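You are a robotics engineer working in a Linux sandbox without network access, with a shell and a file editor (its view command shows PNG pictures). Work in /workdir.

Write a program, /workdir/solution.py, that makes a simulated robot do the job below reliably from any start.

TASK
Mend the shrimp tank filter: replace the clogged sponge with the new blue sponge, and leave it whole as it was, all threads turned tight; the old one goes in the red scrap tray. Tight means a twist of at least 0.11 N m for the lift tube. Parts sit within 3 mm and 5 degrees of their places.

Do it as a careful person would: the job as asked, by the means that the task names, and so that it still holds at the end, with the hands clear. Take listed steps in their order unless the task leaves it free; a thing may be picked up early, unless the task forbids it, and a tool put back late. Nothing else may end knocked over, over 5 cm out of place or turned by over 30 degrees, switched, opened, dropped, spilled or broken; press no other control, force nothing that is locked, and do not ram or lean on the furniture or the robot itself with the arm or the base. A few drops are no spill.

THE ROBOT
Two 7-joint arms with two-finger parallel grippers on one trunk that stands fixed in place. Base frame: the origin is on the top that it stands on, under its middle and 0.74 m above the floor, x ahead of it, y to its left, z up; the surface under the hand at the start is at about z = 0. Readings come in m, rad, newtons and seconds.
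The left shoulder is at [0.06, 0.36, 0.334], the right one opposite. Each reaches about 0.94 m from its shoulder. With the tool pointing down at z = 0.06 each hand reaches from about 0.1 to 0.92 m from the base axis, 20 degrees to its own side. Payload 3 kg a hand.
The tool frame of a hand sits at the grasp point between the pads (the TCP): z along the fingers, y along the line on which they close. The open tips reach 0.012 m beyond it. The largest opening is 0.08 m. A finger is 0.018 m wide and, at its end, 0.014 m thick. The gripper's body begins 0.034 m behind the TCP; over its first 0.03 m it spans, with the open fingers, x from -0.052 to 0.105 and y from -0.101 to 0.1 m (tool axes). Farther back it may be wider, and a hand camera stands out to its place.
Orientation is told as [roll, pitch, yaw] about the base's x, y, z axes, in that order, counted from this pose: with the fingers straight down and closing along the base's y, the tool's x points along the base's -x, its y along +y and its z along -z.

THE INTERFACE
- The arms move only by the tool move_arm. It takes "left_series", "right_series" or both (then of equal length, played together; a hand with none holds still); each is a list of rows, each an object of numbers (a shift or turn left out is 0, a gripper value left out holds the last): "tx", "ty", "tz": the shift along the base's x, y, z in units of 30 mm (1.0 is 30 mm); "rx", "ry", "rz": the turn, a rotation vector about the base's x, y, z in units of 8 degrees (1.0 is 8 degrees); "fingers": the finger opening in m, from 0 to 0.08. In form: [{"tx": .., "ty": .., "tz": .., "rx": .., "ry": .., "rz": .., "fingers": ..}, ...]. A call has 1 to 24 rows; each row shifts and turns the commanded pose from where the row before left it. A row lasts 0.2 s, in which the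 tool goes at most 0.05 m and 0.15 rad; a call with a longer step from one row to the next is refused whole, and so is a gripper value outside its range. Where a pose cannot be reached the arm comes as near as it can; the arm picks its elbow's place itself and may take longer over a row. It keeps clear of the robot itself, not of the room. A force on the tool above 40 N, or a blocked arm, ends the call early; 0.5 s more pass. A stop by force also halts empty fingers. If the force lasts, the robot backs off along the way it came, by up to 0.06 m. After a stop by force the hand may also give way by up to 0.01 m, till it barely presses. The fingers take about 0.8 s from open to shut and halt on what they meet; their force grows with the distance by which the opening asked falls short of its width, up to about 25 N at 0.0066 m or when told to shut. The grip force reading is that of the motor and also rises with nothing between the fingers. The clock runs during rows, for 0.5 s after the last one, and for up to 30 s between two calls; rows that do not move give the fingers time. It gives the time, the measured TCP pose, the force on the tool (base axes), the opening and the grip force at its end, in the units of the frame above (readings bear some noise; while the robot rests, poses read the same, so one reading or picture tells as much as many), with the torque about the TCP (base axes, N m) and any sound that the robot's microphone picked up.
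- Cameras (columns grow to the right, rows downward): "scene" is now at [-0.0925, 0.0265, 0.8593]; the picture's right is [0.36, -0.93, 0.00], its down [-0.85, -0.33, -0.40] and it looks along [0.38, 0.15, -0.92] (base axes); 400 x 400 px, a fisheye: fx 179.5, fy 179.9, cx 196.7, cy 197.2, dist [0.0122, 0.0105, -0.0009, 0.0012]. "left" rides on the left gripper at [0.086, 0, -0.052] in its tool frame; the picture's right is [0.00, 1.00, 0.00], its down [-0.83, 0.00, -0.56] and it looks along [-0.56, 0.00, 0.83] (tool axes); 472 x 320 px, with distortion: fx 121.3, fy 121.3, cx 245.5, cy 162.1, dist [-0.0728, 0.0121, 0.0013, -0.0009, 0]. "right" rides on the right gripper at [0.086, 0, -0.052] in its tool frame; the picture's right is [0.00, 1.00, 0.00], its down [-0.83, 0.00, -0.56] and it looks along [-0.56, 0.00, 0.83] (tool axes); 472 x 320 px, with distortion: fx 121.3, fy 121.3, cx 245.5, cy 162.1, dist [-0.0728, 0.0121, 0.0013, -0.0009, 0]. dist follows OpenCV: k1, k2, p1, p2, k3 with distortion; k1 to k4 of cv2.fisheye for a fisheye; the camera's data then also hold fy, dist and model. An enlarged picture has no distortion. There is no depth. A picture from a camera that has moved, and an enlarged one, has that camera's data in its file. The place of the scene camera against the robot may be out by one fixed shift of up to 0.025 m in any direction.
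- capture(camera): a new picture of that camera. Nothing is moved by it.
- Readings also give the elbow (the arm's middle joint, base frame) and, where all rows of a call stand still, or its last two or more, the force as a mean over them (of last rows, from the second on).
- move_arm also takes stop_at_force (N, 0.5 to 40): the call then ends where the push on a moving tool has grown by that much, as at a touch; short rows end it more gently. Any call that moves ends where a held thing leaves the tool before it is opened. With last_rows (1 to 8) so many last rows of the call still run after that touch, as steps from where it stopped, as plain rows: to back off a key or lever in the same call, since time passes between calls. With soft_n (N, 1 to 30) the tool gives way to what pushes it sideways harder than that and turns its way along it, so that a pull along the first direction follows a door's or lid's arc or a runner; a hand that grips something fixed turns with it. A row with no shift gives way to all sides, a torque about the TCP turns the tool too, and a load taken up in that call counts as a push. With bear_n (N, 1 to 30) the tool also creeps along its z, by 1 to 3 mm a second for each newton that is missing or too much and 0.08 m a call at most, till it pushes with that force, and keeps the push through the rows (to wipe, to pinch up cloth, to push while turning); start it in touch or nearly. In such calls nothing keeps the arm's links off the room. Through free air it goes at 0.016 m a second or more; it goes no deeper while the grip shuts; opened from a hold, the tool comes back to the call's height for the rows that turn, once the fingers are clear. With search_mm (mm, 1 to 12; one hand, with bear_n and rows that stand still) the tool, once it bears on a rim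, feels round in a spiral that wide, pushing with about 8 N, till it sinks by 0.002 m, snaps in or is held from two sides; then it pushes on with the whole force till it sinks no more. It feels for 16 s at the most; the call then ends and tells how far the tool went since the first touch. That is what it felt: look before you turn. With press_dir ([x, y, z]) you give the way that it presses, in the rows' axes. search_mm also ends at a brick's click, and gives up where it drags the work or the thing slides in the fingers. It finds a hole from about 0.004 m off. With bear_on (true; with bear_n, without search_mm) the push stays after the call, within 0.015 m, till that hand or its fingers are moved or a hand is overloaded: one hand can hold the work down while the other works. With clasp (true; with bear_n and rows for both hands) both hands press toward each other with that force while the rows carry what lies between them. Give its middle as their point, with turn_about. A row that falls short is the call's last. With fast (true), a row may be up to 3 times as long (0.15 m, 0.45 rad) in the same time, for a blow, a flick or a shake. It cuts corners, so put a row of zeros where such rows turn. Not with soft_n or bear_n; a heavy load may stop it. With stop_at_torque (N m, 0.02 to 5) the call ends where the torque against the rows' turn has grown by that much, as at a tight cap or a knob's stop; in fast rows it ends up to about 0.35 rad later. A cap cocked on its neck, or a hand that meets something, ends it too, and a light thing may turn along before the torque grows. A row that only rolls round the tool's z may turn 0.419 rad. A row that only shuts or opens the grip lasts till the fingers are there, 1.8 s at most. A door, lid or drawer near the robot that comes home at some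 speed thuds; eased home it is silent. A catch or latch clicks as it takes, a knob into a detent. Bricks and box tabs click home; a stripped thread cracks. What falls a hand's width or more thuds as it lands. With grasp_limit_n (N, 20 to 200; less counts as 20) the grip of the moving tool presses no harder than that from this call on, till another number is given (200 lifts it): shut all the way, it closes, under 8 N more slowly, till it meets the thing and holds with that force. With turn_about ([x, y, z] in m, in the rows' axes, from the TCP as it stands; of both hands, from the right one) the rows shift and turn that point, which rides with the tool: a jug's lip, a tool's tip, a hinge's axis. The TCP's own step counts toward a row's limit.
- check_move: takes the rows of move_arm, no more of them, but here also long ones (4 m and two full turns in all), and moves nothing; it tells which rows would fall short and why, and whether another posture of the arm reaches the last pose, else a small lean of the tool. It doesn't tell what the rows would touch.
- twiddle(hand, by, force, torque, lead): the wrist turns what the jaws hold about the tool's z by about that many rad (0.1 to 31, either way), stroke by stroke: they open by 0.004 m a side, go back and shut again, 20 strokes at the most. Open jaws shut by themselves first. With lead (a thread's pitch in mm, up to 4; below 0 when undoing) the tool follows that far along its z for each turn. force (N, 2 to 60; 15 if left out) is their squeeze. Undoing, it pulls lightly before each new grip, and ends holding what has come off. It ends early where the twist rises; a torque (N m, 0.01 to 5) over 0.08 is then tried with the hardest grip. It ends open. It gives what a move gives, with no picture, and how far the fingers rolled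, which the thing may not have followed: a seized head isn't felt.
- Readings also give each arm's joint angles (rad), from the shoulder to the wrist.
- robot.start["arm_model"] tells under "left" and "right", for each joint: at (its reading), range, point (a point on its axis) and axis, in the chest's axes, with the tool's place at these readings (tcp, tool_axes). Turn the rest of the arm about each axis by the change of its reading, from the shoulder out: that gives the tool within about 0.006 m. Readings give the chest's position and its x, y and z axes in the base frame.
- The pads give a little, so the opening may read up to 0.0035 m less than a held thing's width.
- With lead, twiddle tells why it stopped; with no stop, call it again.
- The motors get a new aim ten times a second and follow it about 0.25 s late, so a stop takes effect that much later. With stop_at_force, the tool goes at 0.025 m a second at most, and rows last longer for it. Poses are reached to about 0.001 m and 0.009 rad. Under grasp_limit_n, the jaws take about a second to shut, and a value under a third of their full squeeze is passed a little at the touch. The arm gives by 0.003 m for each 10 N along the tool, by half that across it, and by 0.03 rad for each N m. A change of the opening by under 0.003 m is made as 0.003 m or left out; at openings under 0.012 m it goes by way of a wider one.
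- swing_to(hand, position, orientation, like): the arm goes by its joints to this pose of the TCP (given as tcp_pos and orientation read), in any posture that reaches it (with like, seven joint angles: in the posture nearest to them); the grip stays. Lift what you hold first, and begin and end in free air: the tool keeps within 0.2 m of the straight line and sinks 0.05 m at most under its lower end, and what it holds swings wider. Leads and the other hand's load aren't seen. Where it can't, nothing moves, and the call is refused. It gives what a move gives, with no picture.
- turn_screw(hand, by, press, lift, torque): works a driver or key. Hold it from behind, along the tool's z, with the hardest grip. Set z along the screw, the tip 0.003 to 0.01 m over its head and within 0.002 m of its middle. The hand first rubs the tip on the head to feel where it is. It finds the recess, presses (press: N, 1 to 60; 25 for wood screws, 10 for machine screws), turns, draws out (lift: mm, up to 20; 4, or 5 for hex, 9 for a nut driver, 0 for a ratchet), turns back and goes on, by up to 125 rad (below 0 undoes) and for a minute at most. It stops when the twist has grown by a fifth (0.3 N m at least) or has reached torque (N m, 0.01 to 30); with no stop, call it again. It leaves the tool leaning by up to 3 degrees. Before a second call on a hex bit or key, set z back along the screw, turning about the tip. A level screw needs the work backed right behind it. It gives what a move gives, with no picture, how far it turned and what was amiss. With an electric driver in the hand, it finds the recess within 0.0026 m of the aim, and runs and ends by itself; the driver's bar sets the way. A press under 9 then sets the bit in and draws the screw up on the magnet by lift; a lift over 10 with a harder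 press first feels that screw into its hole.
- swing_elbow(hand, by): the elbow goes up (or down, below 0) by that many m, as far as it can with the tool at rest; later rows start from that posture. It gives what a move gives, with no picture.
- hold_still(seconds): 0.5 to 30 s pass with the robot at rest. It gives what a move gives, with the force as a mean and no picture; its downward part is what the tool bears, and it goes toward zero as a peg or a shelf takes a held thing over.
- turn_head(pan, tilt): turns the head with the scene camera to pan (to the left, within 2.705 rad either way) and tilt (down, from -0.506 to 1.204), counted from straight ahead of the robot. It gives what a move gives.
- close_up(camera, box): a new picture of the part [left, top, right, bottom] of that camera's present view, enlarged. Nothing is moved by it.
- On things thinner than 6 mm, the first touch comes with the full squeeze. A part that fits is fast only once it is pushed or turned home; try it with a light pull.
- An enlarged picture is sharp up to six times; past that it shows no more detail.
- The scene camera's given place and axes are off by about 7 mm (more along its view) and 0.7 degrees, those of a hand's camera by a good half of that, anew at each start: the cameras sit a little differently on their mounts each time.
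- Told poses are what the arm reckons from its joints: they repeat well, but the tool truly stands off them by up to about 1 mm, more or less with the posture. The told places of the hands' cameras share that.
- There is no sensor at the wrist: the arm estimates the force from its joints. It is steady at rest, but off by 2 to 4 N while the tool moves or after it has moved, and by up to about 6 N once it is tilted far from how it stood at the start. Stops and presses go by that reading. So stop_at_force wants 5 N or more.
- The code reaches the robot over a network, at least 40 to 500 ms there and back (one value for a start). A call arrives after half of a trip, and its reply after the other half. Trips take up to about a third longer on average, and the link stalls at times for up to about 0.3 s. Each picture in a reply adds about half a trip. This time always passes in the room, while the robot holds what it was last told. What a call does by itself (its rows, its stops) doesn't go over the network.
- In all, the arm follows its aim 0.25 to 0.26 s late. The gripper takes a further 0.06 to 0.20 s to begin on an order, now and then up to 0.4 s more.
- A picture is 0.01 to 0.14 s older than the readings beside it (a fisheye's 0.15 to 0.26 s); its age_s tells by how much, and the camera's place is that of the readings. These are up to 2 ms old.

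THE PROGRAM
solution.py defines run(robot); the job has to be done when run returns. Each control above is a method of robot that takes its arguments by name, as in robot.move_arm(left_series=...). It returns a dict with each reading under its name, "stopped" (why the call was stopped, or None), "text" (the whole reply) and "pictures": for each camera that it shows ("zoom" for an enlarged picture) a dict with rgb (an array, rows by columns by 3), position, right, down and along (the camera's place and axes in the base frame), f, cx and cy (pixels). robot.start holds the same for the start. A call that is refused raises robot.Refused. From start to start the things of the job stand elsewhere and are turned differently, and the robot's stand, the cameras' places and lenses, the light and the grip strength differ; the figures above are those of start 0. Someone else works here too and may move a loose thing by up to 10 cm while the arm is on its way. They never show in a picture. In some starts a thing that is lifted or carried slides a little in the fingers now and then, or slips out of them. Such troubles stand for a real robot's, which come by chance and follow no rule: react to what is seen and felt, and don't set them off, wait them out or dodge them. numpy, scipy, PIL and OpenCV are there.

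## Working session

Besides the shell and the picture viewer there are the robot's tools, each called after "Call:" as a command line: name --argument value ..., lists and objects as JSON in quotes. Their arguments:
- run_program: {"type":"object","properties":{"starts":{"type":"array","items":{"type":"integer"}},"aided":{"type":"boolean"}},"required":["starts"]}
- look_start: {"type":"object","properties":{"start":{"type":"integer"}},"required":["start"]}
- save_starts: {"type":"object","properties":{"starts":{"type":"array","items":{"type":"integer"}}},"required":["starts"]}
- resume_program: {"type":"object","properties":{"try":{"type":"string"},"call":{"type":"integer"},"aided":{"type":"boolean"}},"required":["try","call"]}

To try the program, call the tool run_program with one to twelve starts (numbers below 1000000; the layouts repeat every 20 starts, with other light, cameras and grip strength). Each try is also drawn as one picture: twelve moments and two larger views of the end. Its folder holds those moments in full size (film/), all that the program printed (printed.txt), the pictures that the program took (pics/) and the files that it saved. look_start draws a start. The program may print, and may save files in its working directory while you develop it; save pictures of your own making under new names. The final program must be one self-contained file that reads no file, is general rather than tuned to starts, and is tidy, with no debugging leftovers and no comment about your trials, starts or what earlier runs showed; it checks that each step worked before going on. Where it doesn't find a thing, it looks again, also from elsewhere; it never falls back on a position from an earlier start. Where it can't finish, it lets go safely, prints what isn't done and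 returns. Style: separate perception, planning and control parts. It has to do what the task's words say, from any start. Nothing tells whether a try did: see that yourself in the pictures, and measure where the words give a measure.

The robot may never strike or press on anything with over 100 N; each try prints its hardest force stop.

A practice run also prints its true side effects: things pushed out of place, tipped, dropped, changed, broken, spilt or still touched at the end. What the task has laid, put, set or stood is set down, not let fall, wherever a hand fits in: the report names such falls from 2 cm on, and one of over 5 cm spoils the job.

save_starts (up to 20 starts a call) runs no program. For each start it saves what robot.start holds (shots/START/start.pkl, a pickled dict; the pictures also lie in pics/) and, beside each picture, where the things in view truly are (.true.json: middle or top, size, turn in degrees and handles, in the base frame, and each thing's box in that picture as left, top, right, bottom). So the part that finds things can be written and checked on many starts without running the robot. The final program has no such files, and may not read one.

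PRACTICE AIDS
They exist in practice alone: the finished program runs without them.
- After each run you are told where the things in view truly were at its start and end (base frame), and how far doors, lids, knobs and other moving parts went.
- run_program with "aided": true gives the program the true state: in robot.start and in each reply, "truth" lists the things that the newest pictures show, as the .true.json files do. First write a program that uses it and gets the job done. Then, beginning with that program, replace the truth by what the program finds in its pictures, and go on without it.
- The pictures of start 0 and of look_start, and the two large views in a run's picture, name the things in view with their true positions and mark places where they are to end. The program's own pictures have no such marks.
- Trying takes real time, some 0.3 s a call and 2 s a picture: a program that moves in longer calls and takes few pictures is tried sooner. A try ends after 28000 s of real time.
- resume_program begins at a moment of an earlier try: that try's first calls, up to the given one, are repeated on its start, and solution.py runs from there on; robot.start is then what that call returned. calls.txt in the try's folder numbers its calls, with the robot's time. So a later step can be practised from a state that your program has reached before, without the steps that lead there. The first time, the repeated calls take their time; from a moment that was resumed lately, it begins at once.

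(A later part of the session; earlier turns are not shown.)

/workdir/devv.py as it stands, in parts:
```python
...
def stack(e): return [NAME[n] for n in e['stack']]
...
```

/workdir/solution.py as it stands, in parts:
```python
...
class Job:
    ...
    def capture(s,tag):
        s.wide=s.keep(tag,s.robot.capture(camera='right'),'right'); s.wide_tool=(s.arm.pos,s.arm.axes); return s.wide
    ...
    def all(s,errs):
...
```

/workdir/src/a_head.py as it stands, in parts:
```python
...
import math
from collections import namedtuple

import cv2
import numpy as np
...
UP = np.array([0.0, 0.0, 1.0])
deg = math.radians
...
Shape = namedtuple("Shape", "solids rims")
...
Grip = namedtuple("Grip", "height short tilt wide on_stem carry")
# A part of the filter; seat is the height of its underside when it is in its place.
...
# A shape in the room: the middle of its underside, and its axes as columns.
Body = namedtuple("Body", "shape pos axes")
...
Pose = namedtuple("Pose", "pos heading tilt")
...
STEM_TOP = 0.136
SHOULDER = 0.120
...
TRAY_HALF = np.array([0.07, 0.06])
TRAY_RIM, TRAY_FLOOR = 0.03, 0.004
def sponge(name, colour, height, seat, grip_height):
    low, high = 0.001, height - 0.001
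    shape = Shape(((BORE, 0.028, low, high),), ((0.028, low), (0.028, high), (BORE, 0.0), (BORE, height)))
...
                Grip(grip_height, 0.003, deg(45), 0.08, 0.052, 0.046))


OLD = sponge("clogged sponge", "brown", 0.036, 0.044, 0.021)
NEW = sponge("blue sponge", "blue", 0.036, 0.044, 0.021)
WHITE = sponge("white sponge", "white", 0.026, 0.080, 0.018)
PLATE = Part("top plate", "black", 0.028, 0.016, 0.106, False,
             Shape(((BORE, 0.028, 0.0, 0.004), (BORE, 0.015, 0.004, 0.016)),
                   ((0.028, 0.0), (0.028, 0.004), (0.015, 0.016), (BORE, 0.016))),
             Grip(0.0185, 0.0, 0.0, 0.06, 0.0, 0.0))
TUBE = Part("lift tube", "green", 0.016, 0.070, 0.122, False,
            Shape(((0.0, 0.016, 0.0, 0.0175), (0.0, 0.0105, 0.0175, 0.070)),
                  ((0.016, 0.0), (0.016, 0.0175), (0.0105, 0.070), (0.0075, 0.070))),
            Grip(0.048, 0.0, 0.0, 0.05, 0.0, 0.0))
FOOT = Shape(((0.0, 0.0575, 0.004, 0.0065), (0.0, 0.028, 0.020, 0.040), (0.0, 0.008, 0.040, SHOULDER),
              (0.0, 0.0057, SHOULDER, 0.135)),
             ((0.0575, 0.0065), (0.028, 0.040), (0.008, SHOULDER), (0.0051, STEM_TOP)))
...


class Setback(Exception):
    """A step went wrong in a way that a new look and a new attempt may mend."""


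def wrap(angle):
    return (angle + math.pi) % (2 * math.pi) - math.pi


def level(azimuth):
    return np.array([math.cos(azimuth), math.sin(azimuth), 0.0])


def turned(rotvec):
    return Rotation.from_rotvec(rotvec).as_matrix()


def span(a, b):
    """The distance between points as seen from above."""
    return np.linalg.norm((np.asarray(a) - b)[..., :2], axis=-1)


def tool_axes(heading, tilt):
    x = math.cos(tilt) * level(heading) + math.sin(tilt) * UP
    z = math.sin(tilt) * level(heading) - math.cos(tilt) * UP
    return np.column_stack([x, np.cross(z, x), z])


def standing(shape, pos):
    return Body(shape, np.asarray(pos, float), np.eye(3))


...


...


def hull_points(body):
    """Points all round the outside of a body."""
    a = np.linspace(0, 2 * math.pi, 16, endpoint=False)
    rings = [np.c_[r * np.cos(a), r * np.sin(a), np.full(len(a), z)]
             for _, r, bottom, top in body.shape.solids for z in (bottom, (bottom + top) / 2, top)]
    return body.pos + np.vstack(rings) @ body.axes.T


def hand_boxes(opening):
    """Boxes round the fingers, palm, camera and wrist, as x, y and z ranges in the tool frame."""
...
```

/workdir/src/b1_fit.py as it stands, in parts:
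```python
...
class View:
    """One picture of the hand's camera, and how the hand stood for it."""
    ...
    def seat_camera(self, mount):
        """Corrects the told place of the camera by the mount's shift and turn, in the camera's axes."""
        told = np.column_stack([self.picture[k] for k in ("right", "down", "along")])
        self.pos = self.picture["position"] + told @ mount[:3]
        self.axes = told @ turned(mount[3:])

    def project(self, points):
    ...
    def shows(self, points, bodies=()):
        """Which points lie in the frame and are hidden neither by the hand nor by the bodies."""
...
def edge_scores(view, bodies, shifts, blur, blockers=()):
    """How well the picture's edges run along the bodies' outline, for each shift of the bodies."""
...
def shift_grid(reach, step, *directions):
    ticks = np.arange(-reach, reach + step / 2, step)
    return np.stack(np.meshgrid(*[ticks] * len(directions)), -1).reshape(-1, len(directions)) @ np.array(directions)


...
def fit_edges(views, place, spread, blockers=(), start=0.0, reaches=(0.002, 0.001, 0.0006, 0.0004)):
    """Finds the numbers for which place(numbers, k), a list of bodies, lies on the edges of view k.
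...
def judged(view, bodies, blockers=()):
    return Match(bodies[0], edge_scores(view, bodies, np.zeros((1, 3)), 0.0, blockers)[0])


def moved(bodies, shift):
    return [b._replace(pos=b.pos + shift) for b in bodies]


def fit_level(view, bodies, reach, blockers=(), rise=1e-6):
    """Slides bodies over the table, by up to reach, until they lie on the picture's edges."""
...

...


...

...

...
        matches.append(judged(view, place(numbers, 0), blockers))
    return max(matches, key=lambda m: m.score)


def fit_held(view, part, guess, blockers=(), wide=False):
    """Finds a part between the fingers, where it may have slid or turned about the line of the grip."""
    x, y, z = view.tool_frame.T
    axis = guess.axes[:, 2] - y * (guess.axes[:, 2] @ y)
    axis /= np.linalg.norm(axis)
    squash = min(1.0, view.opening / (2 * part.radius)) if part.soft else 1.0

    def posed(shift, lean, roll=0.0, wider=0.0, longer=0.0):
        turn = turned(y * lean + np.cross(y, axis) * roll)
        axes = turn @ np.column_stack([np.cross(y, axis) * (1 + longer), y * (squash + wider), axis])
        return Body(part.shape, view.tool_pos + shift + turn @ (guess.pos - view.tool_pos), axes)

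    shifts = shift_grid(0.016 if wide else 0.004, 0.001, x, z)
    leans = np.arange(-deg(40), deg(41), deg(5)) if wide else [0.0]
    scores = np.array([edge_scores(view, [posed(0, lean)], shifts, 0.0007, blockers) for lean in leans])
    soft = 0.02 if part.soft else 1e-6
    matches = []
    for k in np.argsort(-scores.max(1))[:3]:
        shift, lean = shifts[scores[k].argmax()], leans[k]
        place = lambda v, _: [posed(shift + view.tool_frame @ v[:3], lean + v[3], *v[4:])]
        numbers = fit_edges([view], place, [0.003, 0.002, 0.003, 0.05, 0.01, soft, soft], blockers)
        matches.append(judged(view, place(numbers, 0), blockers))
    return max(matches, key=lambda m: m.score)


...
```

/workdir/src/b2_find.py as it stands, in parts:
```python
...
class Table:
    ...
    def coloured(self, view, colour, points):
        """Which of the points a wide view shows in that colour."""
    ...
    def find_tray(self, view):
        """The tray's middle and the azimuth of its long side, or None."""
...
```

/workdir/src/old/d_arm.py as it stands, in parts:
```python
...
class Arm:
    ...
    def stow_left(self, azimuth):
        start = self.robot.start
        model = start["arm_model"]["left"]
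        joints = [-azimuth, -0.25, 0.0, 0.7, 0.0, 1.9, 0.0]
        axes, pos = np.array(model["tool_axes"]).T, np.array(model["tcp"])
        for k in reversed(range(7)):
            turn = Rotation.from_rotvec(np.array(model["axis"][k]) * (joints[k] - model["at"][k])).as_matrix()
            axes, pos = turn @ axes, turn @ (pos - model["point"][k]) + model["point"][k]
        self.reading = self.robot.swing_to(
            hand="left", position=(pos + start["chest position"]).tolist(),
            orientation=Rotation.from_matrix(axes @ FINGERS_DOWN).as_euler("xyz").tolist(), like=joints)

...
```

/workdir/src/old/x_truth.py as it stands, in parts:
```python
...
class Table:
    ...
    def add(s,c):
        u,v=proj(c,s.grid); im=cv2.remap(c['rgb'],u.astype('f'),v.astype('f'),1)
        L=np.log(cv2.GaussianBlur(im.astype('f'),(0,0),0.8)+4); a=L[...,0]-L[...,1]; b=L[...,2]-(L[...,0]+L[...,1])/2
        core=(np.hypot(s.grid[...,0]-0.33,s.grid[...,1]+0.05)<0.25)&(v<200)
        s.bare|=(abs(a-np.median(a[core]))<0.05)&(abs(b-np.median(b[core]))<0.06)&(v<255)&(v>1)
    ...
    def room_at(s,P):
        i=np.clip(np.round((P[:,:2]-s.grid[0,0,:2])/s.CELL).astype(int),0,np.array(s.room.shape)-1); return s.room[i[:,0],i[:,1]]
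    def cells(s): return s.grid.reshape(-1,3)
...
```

```bash
cd /workdir && mkdir -p src/old && mv src/c_plan.py src/d_arm.py src/x_truth.py src/old/ && python3 - <<'E'
s=open('src/a_head.py').read()
s=s.replace('''Part = namedtuple("Part", "name colour radius height seat shape grip")''','''Part = namedtuple("Part", "name colour radius height seat soft shape grip")''')
s=s.replace("return Part(name, colour, 0.028, height, seat, shape, Grip(","return Part(name, colour, 0.028, height, seat, True, shape,\n                Grip(")
s=s.replace('0.036, 0.044, 0.026)','0.036, 0.044, 0.021)').replace('0.036, 0.044, 0.025)','0.036, 0.044, 0.021)').replace('0.026, 0.080, 0.020)','0.026, 0.080, 0.018)')
s=s.replace('0.016, 0.106,\n','0.016, 0.106, False,\n').replace('0.070, 0.122,\n','0.070, 0.122, False,\n')
s=s.replace("THREAD_PITCH = 0.003\nTHREAD_LENGTH = 0.008","THREAD_LEAD = 0.003 / (2 * math.pi)\nTHREAD_LENGTH = 0.009")
s=s.replace('''

class Setback''','''FOOT_RADIUS = 0.0575
REBUILT = (NEW, WHITE, PLATE, TUBE)


class Setback''')
s=s.replace('''def hull_points(body):''','''def middle(part, body):
    return body.pos + body.axes[:, 2] * part.height / 2


def lean_of(body):
    return math.acos(np.clip(body.axes[2, 2], -1, 1))


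def hull_points(body):''')
open('src/a_head.py','w').write(s)
s=open('src/b1_fit.py').read()
s=s.replace("if part.grip.carry else","if part.soft else")
s=s.replace('''def fit_held(''','''def resting(part, spot, azimuth, lean):
    """A part with its middle over a spot, leaning toward an azimuth and just touching the spot's level."""
    axes = turned(lean * level(azimuth + math.pi / 2))
    body = Body(part.shape, spot - axes[:, 2] * part.height / 2, axes)
    return body._replace(pos=body.pos + UP * (spot[2] - hull_points(body)[:, 2].min()))


def fit_loose(view, part, spot, reach, blockers=()):
    """Finds a part near a spot, whether it stands there or has fallen over."""
    upright = fit_level(view, [standing(part.shape, spot)], reach, blockers)
    if upright.score > 0.72:
        return upright
    leans = [deg(15), deg(35), deg(60), deg(96 if part is TUBE else 90)]
    guesses = [resting(part, spot, a, lean) for lean in leans for a in np.arange(0, 2 * math.pi, deg(15))]
    if not part.soft:
        guesses.append(resting(part, spot, 0.0, math.pi))
    shifts = shift_grid(reach, 0.002, level(0), level(math.pi / 2))
    scores = np.array([edge_scores(view, [guess], shifts, 0.0015, blockers) for guess in guesses])
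    matches = [upright._replace(score=upright.score + 0.05)]
    for k in np.argsort(-scores.max(1))[:5]:
        guess = guesses[k]
        centre = middle(part, guess) + shifts[scores[k].argmax()]

        def place(x, _):
            axes = turned(guess.axes[:, :2] @ x[3:]) @ guess.axes
            return [Body(part.shape, centre + x[:3] - axes[:, 2] * part.height / 2, axes)]

        numbers = fit_edges([view], place, [0.003, 0.003, 0.002, 0.15, 0.15], blockers,
                            reaches=(0.003, 0.002, 0.002, 0.001, 0.0006))
        matches.append(judged(view, place(numbers, 0), blockers))
    return max(matches, key=lambda m: m.score)


def fit_held(''')
open('src/b1_fit.py','w').write(s)
E
cat > src/c_plan.py <<'E'


# ======================================================================================
# Planning
# ======================================================================================

# A part in the hand: the middle of its underside in the tool frame, and the hand's tilt that stands it up.
Hold = namedtuple("Hold", "part offset tilt")

ARM_BASE = Shape(((0.0, 0.065, 0.0, 0.42),), ())


def box_points(box, step):
    ticks = [np.linspace(lo, hi, math.ceil((hi - lo) / step) + 1) for lo, hi in box]
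    grid = np.stack(np.meshgrid(*ticks, indexing="ij"), -1)
    skin = np.ones(grid.shape[:3], bool)
    skin[1:-1, 1:-1, 1:-1] = False
    return grid[skin]


def hand_points(opening, hold=None):
    """Points all over the hand and what it holds, in the tool frame."""
    clouds = [box_points(box, 0.03 if box[2, 0] < -0.12 else 0.012) for box in hand_boxes(opening)]
    if hold:
        clouds.append(hull_points(held_body(hold, np.zeros(3), np.eye(3))))
    return np.vstack(clouds)


def held_body(hold, tool_pos, tool_frame):
    return Body(hold.part.shape, tool_pos + tool_frame @ hold.offset, tool_frame @ tool_axes(0.0, hold.tilt).T)


def hold_of(part, body, tool_pos, tool_frame):
    """How a body sits in the hand once the fingers have centred it."""
    axis = body.axes[:, 2] @ tool_frame
    return Hold(part, (body.pos - tool_pos) @ tool_frame * [1, 0, 1], math.atan2(axis[0], -axis[2]))


def usual_hold(part):
    grip = part.grip
    return Hold(part, np.array([grip.short, 0.0, -grip.height]) @ tool_axes(0.0, grip.tilt), grip.tilt)


def placing(hold, pos, heading):
    """The hand's pose that stands a held part upright at a place."""
    return Pose(pos - tool_axes(heading, hold.tilt) @ hold.offset, heading, hold.tilt)


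def placed_points(cloud, pose):
    return pose.pos + cloud @ tool_axes(pose.heading, pose.tilt).T


def between(a, b, u):
    return Pose(a.pos + u * (b.pos - a.pos), a.heading + u * (b.heading - a.heading), a.tilt + u * (b.tilt - a.tilt))


def raised(pose, height):
    return pose._replace(pos=pose.pos + height * UP)


def turn_between(a, b):
    return math.hypot(a.heading - b.heading, a.tilt - b.tilt)


def corner(a, b):
    """The distance from a block, given the distances beyond two of its faces."""
    return np.hypot(np.maximum(a, 0), np.maximum(b, 0)) + np.minimum(np.maximum(a, b), 0)


def body_gap(body, points):
    local = (points - body.pos) @ body.axes
    out = span(local, 0)
    return min(corner(out - radius, np.maximum(bottom - local[:, 2], local[:, 2] - top)).min()
               for _, radius, bottom, top in body.shape.solids)


def beyond_rim(tray, points):
    """How far outside the tray's rim points lie, as seen from above."""
    sides = np.column_stack([level(tray.azimuth), level(tray.azimuth + math.pi / 2)])
    return (np.abs((points - tray.pos) @ sides) - TRAY_HALF).max(-1)


class World:
    """What is known of where everything is."""

    def __init__(self, start):
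        self.left_shoulder, self.right_shoulder = (
            np.add(start["chest position"], start["arm_model"][side]["point"][0]) for side in ("left", "right"))
        self.table = Table()
        self.mapped = False
        self.filter = None
        self.tray = None
        self.stack = [OLD, WHITE, PLATE, TUBE]
        self.loose = {}
        self.hold = None
        self.tube_rise = 0.0
        self.tight = False

    def filter_bodies(self, pos=None):
        pos = self.filter if pos is None else pos
        return [standing(FOOT, pos)] + [standing(part.shape, pos + UP * (part.seat + self.tube_rise * (part is TUBE)))
                                        for part in self.stack]

    def bodies(self, without=()):
        """The filter and the loose parts."""
        fitted = [] if self.filter is None or FOOT in without else self.filter_bodies()
        return fitted + [body for part, body in self.loose.items() if part not in without]

    def missing(self):
        """The parts whose place is not known."""
        return [part for part in (OLD, *REBUILT)
                if part not in self.stack and part not in self.loose and not (self.hold and self.hold.part is part)]

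    def in_tray(self, pos):
        return self.tray is not None and beyond_rim(self.tray, pos) < -0.015

    def scrapped(self):
        if OLD not in self.loose:
            return False
        centre = middle(OLD, self.loose[OLD])
        return self.in_tray(centre) and centre[2] < TRAY_RIM + 0.006

    def on_stem(self, pos):
        return span(pos, self.filter) < 0.012

    def bearing(self, pos):
        """The direction from the right shoulder to a place."""
        return math.atan2(pos[1] - self.right_shoulder[1], pos[0] - self.right_shoulder[0])

    def clearance(self, points, without=()):
        """The least distance of points from things. Whatever borders the free top is taken as a steep slope."""
        bodies = self.bodies(without) + [standing(ARM_BASE, self.left_shoulder * [1, 1, 0])]
        gaps = [body_gap(body, points) for body in bodies]
        if self.tray is not None:
            out = beyond_rim(self.tray, points)
            gaps.append(corner(np.maximum(out, -0.005 - out), points[:, 2] - TRAY_RIM).min())
        if self.mapped:
            slope = (points[:, 2] + 2 * self.table.room_at(points)) / math.sqrt(5)
            gaps.append(np.maximum(slope, points[:, 2] - 0.28).min())
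        return min(gaps)


def gap_along(world, poses, cloud, without=(), enough=-1.0):
    """The least clearance on the way through poses; it gives up once that falls under enough."""
    gap = 1.0
    for a, b in zip(poses, poses[1:]):
        steps = 1 + int(max(np.linalg.norm(b.pos - a.pos) / 0.015, turn_between(a, b) / 0.12))
        for u in np.linspace(0, 1, steps + 1):
            gap = min(gap, world.clearance(placed_points(cloud, between(a, b, u)), without))
            if gap < enough:
                return gap
    return gap


def clear_routes(world, start, goal, cloud):
    """Routes that rise, cross and come down again without touching anything, the lowest first."""
    wanted = min(0.02, *(world.clearance(placed_points(cloud, p)) - 0.002 for p in (start, goal)))
    low, high = sorted((start.pos[2], goal.pos[2]))
    low = min(high, max(low, 0.12 if abs(start.tilt - goal.tilt) > deg(50) else 0.06))
    for z in [*np.arange(low, high, 0.03), *np.arange(high, max(high, 0.33) + 0.03, 0.03)]:
        a, b = (raised(p, max(0, z - p.pos[2])) for p in (start, goal))
        aside = between(a, b, 0.5).pos
        outward = (aside - world.left_shoulder) * [1, 1, 0]
        aside = aside + outward * max(0, 0.26 / np.linalg.norm(outward) - 1)
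        for turn in ([], [b._replace(pos=a.pos)], [a._replace(pos=b.pos)], [a._replace(pos=aside), b._replace(pos=aside)]):
            route = [start, a, *turn, b, goal]
            if gap_along(world, route, cloud, enough=wanted) >= wanted:
                yield [q for p, q in zip(route, route[1:]) if np.linalg.norm(p.pos - q.pos) + turn_between(p, q) > 1e-6]


def headings(world, pos, tilt):
    """Headings that the wrist may manage at a place, each with how awkward it is."""
    turns, easiest = (range(40, 321, 10), 75) if abs(tilt) > deg(20) else (range(80, 351, 10), 95)
    return [(world.bearing(pos) + deg(turn), 4e-5 * abs(turn - easiest)) for turn in turns]


def rank_poses(world, options, cloud, rise, without=(), least=0.003):
    """Sorts (pose, awkwardness) options by the room that the hand has on its way down."""
    gaps = [gap_along(world, [pose, raised(pose, rise)], cloud, without, least) for pose, _ in options]
    order = sorted(range(len(options)), key=lambda k: options[k][1] - min(gaps[k], 0.022))
    return [options[k][0] for k in order if gaps[k] >= least]


def upright_options(world, hold, pos):
    return [(placing(hold, pos, heading), cost) for heading, cost in headings(world, pos, hold.tilt)]


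def rescue_options(world, part, body):
    """Grips for a part that has fallen over or is hemmed in, from which it can be stood up elsewhere."""
    lean, cloud = lean_of(body), hand_points(part.grip.wide)
    if lean < deg(8):
        ways = [(heading, 0.0) for heading, _ in headings(world, body.pos, 0.0)]
    else:
        toward = math.atan2(body.axes[1, 2], body.axes[0, 2])
        least = world.bearing(body.pos) + deg(20)
        ways = [(least + (toward + half * math.pi - least) % (2 * math.pi), sign * lean) for half, sign in ((0, 1), (1, -1))]
    options = []
    for heading, swing in ways:
        for tilt in map(deg, range(-35, 61, 5) if swing else (0, 20)):
            pose = Pose(body.pos + body.axes[:, 2] * part.grip.height, heading, tilt)
            lift = max(0.0, 0.003 - placed_points(cloud, pose)[:, 2].min())
            pose = raised(pose, lift)
            after = placing(hold_of(part, body, pose.pos, tool_axes(heading, tilt)), np.zeros(3), 0.0)
            if lift < 0.007 and deg(-45) < tilt + swing < deg(80) and placed_points(cloud, after)[:, 2].min() > 0.003:
                options.append((pose, 0.3 * lift + 0.004 * (abs(tilt) + 2 * max(0.0, -tilt - swing))))
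    return options


def fit_for_stem(world, hold):
    """Whether a part, held as it is, can be taken right down the stem."""
    part = hold.part
    pose = placing(hold, world.filter + UP * part.seat, 0.0)
    height, off_axis = pose.pos[2] - part.seat, span(pose.pos, world.filter)
    if not part.soft:
        return abs(hold.tilt) < deg(10) and off_axis < 0.005 and -0.008 < height - part.grip.height < 0.012
    gap = body_gap(standing(FOOT, world.filter), placed_points(hand_points(part.grip.on_stem), pose))
    return gap > 0.001 and off_axis < 0.009 and 0.015 < height < part.height + 0.001


def free_spots(world, part):
    """Places on the bare table to lay a part aside, near the filter but with room for the hand."""
    spots = world.table.cells[::3]
    reach = span(spots, world.right_shoulder)
    margins = [world.table.room_at(spots) - 0.11, reach - 0.36, 0.72 - reach, span(spots, world.left_shoulder) - 0.24,
               span(spots, 0) - 0.23, span(spots, world.filter) - 0.16,
               span(spots, world.tray.pos) - (0.16 if part is TUBE else 0.14)]
    margins += [span(spots, body.pos) - (0.15 if TUBE in (part, other) else 0.125) for other, body in world.loose.items()]
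    cost = span(spots, world.filter) - 20 * np.minimum(np.min(margins, axis=0), 0)
    for _ in range(4):
        spot = spots[cost.argmin()]
        yield spot
        cost = cost + 10 * (span(spots, spot) < 0.06)


def tray_options(world, hold):
    """Poses that set the held sponge on the tray's floor, or a little short of it if the rim is in the way."""
    along, across = level(world.tray.azimuth), level(world.tray.azimuth + math.pi / 2)
    options = []
    for a in (-0.02, 0.0, 0.02):
        for b in (-0.012, 0.0, 0.012):
            for short in (0.0, 0.005):
                pos = world.tray.pos + a * along + b * across + UP * (TRAY_FLOOR + short)
                options += [(pose, cost + 0.05 * math.hypot(a, b) + 1.5 * short)
                            for pose, cost in upright_options(world, hold, pos)[:9]]
    return options
E
```

```text
(no output)
```

```bash
cd /workdir && cat > src/d_arm.py <<'E'


# ======================================================================================
# Control
# ======================================================================================

FINGERS_DOWN = np.diag([-1.0, 1.0, -1.0])
ROW_TIME = 0.2


def row(shift, turn=(0.0, 0.0, 0.0)):
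    values = np.r_[shift / 0.03, np.degrees(turn) / 8]
    return dict(zip(("tx", "ty", "tz", "rx", "ry", "rz"), map(float, values)))


def kind_of_stop(text):
    if not text:
        return None
    return "slip" if "left the tool" in text else "torque" if "torque" in text else "push"


class Arms:
    """Moves the right hand by poses, and keeps the left arm out of its way."""

    def __init__(self, robot):
        self.robot = robot
        self.reading = robot.start
        self.sync(math.pi)

    @property
    def pos(self):
        return np.array(self.reading["right_tcp_pos"])

    @property
    def frame(self):
        return Rotation.from_euler("xyz", self.reading["right_orientation"]).as_matrix() @ FINGERS_DOWN

    @property
    def opening(self):
        return self.reading["right_opening"]

    @property
    def squeeze(self):
        return self.reading["right_finger_force"]

    def weigh(self):
        """The upward force on the hand at rest."""
        self.reading = self.robot.hold_still(seconds=0.5)
        return self.reading.get("right_mean force", self.reading["right_force"])[2]

    def sync(self, near=None):
        """Takes the measured pose as the one aimed at, with the heading counted from near."""
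        near = self.aim.heading if near is None else near
        frame = self.aim_frame = self.frame
        self.aim = Pose(self.pos, near + wrap(math.atan2(frame[0, 1], -frame[1, 1]) - near),
                        math.atan2(frame[2, 0], -frame[2, 2]))

    def rows_through(self, poses):
        rows, pos, frame = [], self.aim.pos, self.aim_frame
        for pose in poses:
            new = tool_axes(pose.heading, pose.tilt)
            rows.append(row(pose.pos - pos, Rotation.from_matrix(new @ frame.T).as_rotvec()))
            pos, frame = pose.pos, new
        return rows

    def can_reach(self, poses):
        steps = []
        for a, b in zip([self.aim] + poses, poses):
            count = 1 + int(turn_between(a, b) / 2.0)
            steps += [between(a, b, (k + 1) / count) for k in range(count)]
        try:
            return "fall short" not in self.robot.check_move(right_series=self.rows_through(steps))["text"]
        except self.robot.Refused:
            return False

    def play(self, poses, **options):
        """Runs through poses, a row each, and tells the kind of stop if there was one."""
        for first in range(0, len(poses), 24):
            batch = poses[first:first + 24]
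            self.reading = self.robot.move_arm(right_series=self.rows_through(batch), **options)
            if self.reading["stopped"]:
                self.sync((self.aim.heading + batch[-1].heading) / 2)
                return kind_of_stop(self.reading["stopped"])
            self.aim, self.aim_frame = batch[-1], tool_axes(batch[-1].heading, batch[-1].tilt)
        return None

    def line(self, goal, speed=0.16, spin=0.65, **options):
        count = 1 + int(max(np.linalg.norm(goal.pos - self.aim.pos) / speed, turn_between(goal, self.aim) / spin) / ROW_TIME)
        steps = np.r_[0.4, np.ones(count), 0.4] if count > 3 else np.ones(count)
        return self.play([between(self.aim, goal, u) for u in np.cumsum(steps) / steps.sum()], **options)

    def miss(self, goal):
        """How far the hand is from a pose, in distance and in angle."""
        turn = Rotation.from_matrix(tool_axes(goal.heading, goal.tilt) @ self.frame.T).magnitude()
        return np.linalg.norm(goal.pos - self.pos), turn

    def fingers(self, opening):
        for _ in range(3):
            self.reading = self.robot.move_arm(right_series=[{"fingers": float(np.clip(opening, 0.0, 0.08))}])
            if not self.reading["stopped"]:
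                return
            self.sync()

    def pinch(self, opening):
        """Shuts to an exact opening, correcting for the jaws' own error."""
        asked = opening
        for _ in range(3):
            self.fingers(asked)
            error = self.opening - opening
            if abs(error) < 0.0008 and self.squeeze < 6:
                return
            asked -= np.clip(error, -0.0015, 0.0015) if self.squeeze < 6 else -0.001
            self.fingers(asked + 0.004)
        self.fingers(asked)

    def draw_in_left(self, shoulder):
        shift = shoulder + [0.30, -0.03, 0.17] - self.reading["left_tcp_pos"]
        count = 1 + int(np.linalg.norm(shift) / 0.03)
        self.reading = self.robot.move_arm(left_series=[row(shift / count)] * count)

    def stow_left(self, azimuth):
        """Stands the left arm upright, with its narrow side toward an azimuth."""
        model = self.robot.start["arm_model"]["left"]
        joints = [-azimuth, -0.25, 0.0, 0.7, 0.0, 1.9, 0.0]
        frame, pos = np.array(model["tool_axes"]).T, np.array(model["tcp"])
        for k in reversed(range(7)):
            turn = turned(np.array(model["axis"][k]) * (joints[k] - model["at"][k]))
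            frame, pos = turn @ frame, turn @ (pos - model["point"][k]) + model["point"][k]
        try:
            self.reading = self.robot.swing_to(
                hand="left", position=(pos + self.robot.start["chest position"]).tolist(),
                orientation=Rotation.from_matrix(frame @ FINGERS_DOWN).as_euler("xyz").tolist(), like=joints)
        except self.robot.Refused as refusal:
            print(f"The left arm stays where it is: {refusal}")


class Eye:
    """Takes pictures with the right hand's camera."""

    def __init__(self, robot, arms):
        self.robot, self.arms = robot, arms
        self.mount = np.zeros(6)
        self.first = self.view(robot.start["pictures"]["right"])

    def view(self, picture):
        return View(picture, self.arms.pos, self.arms.frame, self.arms.opening, self.mount)

    def wide(self):
        return self.view(self.robot.capture(camera="right")["pictures"]["right"])

    def close(self, bodies, margin):
        """An enlarged view of bodies and a margin round them."""
        points = np.vstack([hull_points(body) for body in bodies])
        points = (points[:, None] + margin * np.vstack([np.eye(3)[:2], -np.eye(3)[:2]])).reshape(-1, 3)
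        first = self.first
        first.seat_camera(self.mount)
        pixels = first.project(first.tool_pos + (points - self.arms.pos) @ self.arms.frame @ first.tool_frame.T)
        low, high = np.clip(pixels.min(0), 0, first.size), np.clip(pixels.max(0), 0, first.size)
        half = first.size / 2 * np.clip(1.1 * ((high - low) / first.size).max(), 1 / 6, 0.99)
        centre = np.clip((low + high) / 2, half, first.size - half)
        box = [int(v) for v in np.r_[centre - half, centre + half]]
        return self.view(self.robot.close_up(camera="right", box=box)["pictures"]["zoom"])
E
cat > src/e_look.py <<'E'


GOOD_MATCH = 0.55
LOOKOUTS = [Pose(np.array([0.40, 0.12, 0.36]), deg(135), deg(15)),
            Pose(np.array([0.36, 0.09, 0.36]), deg(225), deg(15)),
            Pose(np.array([0.24, 0.10, 0.36]), deg(225), deg(15))]
FURTHER_LOOKOUTS = [Pose(np.array([0.42, -0.15, 0.33]), deg(135), deg(25)),
                    Pose(np.array([0.33, 0.20, 0.33]), deg(150), deg(30)),
                    Pose(np.array([0.25, 0.02, 0.33]), deg(170), deg(35))]


class Hand:
    """Safe moves of the right hand, and the looks that keep the world's picture true."""

    def __init__(self, robot):
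        self.arms = Arms(robot)
        self.eye = Eye(robot, self.arms)
        self.world = World(robot.start)

    # ---- moving

    def cloud(self, opening=None):
        return hand_points(max(self.arms.opening, opening or 0.0), self.world.hold)

    def line(self, goal, **options):
        """A straight move; tells whether it got there without a touch. A felt slip is checked by eye."""
        for _ in range(6):
            stop = self.arms.line(goal, **options)
            if stop != "slip":
                return stop is None
            if self.world.hold:
                self.check_hold()
        raise Setback("the grip keeps slipping")

    def go(self, goal, within=0.0012, **options):
        for _ in range(4):
            if not self.line(goal, **options):
                raise Setback("the hand met something")
            distance, turn = self.arms.miss(goal)
            if distance < within and turn < 0.012:
                return
            self.arms.sync()
        if distance > 0.004 or turn > 0.03:
            raise Setback("the arm fell short")

    def route(self, goal, then=(), opening=None):
        """A clear route to a pose which the arm can follow, and from there through further poses, or None."""
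        for route in islice(clear_routes(self.world, self.arms.aim, goal, self.cloud(opening)), 4):
            if self.arms.can_reach([*route, goal, *then]):
                return route
        return None

    def follow(self, route):
        for pose in route:
            self.go(pose, within=0.002, speed=0.12 if self.world.hold else 0.18)

    def visit(self, goal):
        """Goes to a pose if there is a way, and tells whether there was."""
        route = self.route(goal)
        self.follow(route or [])
        return route is not None

    def approach(self, poses, rise, opening=None):
        """Goes to hover over the first of the poses that the arm can reach, and returns it, or None."""
        for pose in poses[:12]:
            route = self.route(raised(pose, rise), [pose], opening)
            if route is not None:
                self.follow(route)
                return pose
        return None

    def rise(self, height, speed=0.06):
        self.arms.sync()
        self.go(raised(self.arms.aim, height), within=0.003, speed=speed)

    # ---- looking

    def held(self):
        hold = self.world.hold
        return [held_body(hold, self.arms.pos, self.arms.frame)] if hold else []

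    def check_hold(self):
        """Sees that the part is still in the hand, and how it sits there now."""
        world, arms = self.world, self.arms
        hold, (guess,) = world.hold, self.held()
        view = self.eye.close([guess], 0.006)
        stem = [standing(FOOT, world.filter)]
        match = fit_held(view, hold.part, guess, stem)
        if match.score < 0.75:
            match = max(match, fit_held(view, hold.part, guess, stem, wide=True), key=lambda m: m.score)
        if match.score < GOOD_MATCH or arms.opening < 0.01:
            world.hold = None
            raise Setback(f"the {hold.part.name} has slipped from the hand")
        seen = hold_of(hold.part, match.body, arms.pos, arms.frame)
        if abs(seen.tilt - hold.tilt) < deg(7 if hold.part.soft else 1.5):
            seen = hold_of(hold.part, guess._replace(pos=guess.pos + middle(hold.part, match.body) - middle(hold.part, guess)),
                           arms.pos, arms.frame)
        world.hold = seen

    def match_filter(self, pos, reach):
        bodies, blockers = self.world.filter_bodies(pos), [*self.world.loose.values(), *self.held()]
        view = self.eye.close(bodies, reach)
        return view, fit_level(view, bodies, reach, blockers)

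    def check_filter(self, reach=0.006):
        """Measures the filter's place anew and returns the view."""
        view, match = self.match_filter(self.world.filter, reach)
        if match.score < GOOD_MATCH:
            self.world.filter_moved = True
            raise Setback("the filter is not where it was")
        self.world.filter = match.body.pos * [1, 1, 0]
        return view

    def match_part(self, part, spot, reach):
        spot = np.r_[spot[:2], TRAY_FLOOR * self.world.in_tray(spot)]
        view = self.eye.close([standing(part.shape, spot)], reach + (0.025 if part is TUBE else 0.005))
        return fit_loose(view, part, spot, reach, self.world.bodies([part]) + self.held())

    def match_on_stem(self, view, part, height):
        """Measures a part that should sit on the stem at about this height."""
        guess = standing(part.shape, self.world.filter + UP * height)
        blockers = [b for b in self.world.filter_bodies() if b.shape is not part.shape]
        shifts = shift_grid(0.004, 0.0005, UP)
        guess = moved([guess], shifts[edge_scores(view, [guess], shifts, 0.0005, blockers).argmax()])[0]
        return fit_level(view, [guess], 0.002, blockers, rise=0.002)

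    def spot_filter(self, wide):
        world = self.world
        spots = [s for s in world.table.spots(wide, "grey", 0.05, 0.01) if wide.shows(hull_points(standing(FOOT, s))).mean() > 0.5]
        matches = [fit_level(wide, world.filter_bodies(spot), 0.05, self.held()) for spot in spots[:10]]
        for rough in sorted(matches, key=lambda m: -m.score)[:3]:
            if rough.score > 0.4:
                _, match = self.match_filter(rough.body.pos, 0.01)
                if match.score > GOOD_MATCH:
                    world.filter, world.filter_moved = match.body.pos * [1, 1, 0], False
                    return

    def spot_part(self, wide, part):
        world = self.world
        taken = [body.pos + body.axes[:, 2] * 0.01 for body in world.loose.values()]
        for spot in world.table.spots(wide, part.colour, part.radius, min(part.height / 2, 0.02))[:4]:
            if all(span(spot, pos) > 0.025 for pos in taken):
                match = self.match_part(part, spot, 0.03 if part is TUBE else 0.016)
                if match.score > GOOD_MATCH + 0.05:
                    world.loose[part] = match.body
                    return

    def spot_on_stem(self, part):
        """Looks whether a part that was lost has stayed on the stem, in its place or caught above it."""
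        world = self.world
        if len(world.stack) != (0 if part is OLD else REBUILT.index(part)):
            return
        view = self.eye.close(world.filter_bodies() + [standing(part.shape, world.filter + UP * STEM_TOP)], 0.004)
        heights = (part.seat + THREAD_LENGTH,) if part is TUBE else (part.seat, SHOULDER)
        match = max((self.match_on_stem(view, part, height) for height in heights), key=lambda m: m.score)
        if match.score > GOOD_MATCH:
            if part is TUBE:
                world.tube_rise = match.body.pos[2] - TUBE.seat
            if part is TUBE or match.body.pos[2] < part.seat + 0.005:
                world.stack.append(part)
            else:
                world.loose[part] = match.body

    def all_found(self):
        world = self.world
        return not (world.filter_moved or world.tray is None or world.missing())

    def spot_missing(self, wide):
        world = self.world
        world.tray = world.tray or world.table.find_tray(wide)
        if world.filter_moved:
            self.spot_filter(wide)
        for part in world.missing():
            self.spot_part(wide, part)

    def review(self):
        """Notices loose things that have been moved, as far as the camera sees from here. Returns the view."""
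        world, wide = self.world, self.eye.wide()
        for part, body in list(world.loose.items()):
            centre = middle(part, body)
            points = centre + 0.5 * (hull_points(body) - centre)
            points = points[wide.shows(points, world.bodies([part]) + self.held())]
            if len(points) > 20 and world.table.coloured(wide, "bare", points).mean() > 0.5:
                del world.loose[part]
                self.spot_part(wide, part)
        if world.tray is not None:
            points = world.tray.pos + shift_grid(0.05, 0.01, level(world.tray.azimuth), level(world.tray.azimuth + math.pi / 2))
            points = points[wide.shows(points, world.bodies() + self.held())] + UP * TRAY_FLOOR
            if len(points) > 20 and world.table.coloured(wide, "bare", points).mean() > 0.15:
                world.tray = world.table.find_tray(wide)
        if not self.all_found():
            raise Setback("something has been moved")
        return wide
E
python3 - <<'E'
s=open('/workdir/src/a_head.py').read()
s=s.replace("from collections import namedtuple\n","from collections import namedtuple\nfrom itertools import islice\n")
open('/workdir/src/a_head.py','w').write(s)
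s=open('/workdir/src/c_plan.py').read()
s=s.replace("        self.filter = None\n","        self.filter = None\n        self.filter_moved = True\n")
open('/workdir/src/c_plan.py','w').write(s)
E
```

```text
(no output)
```

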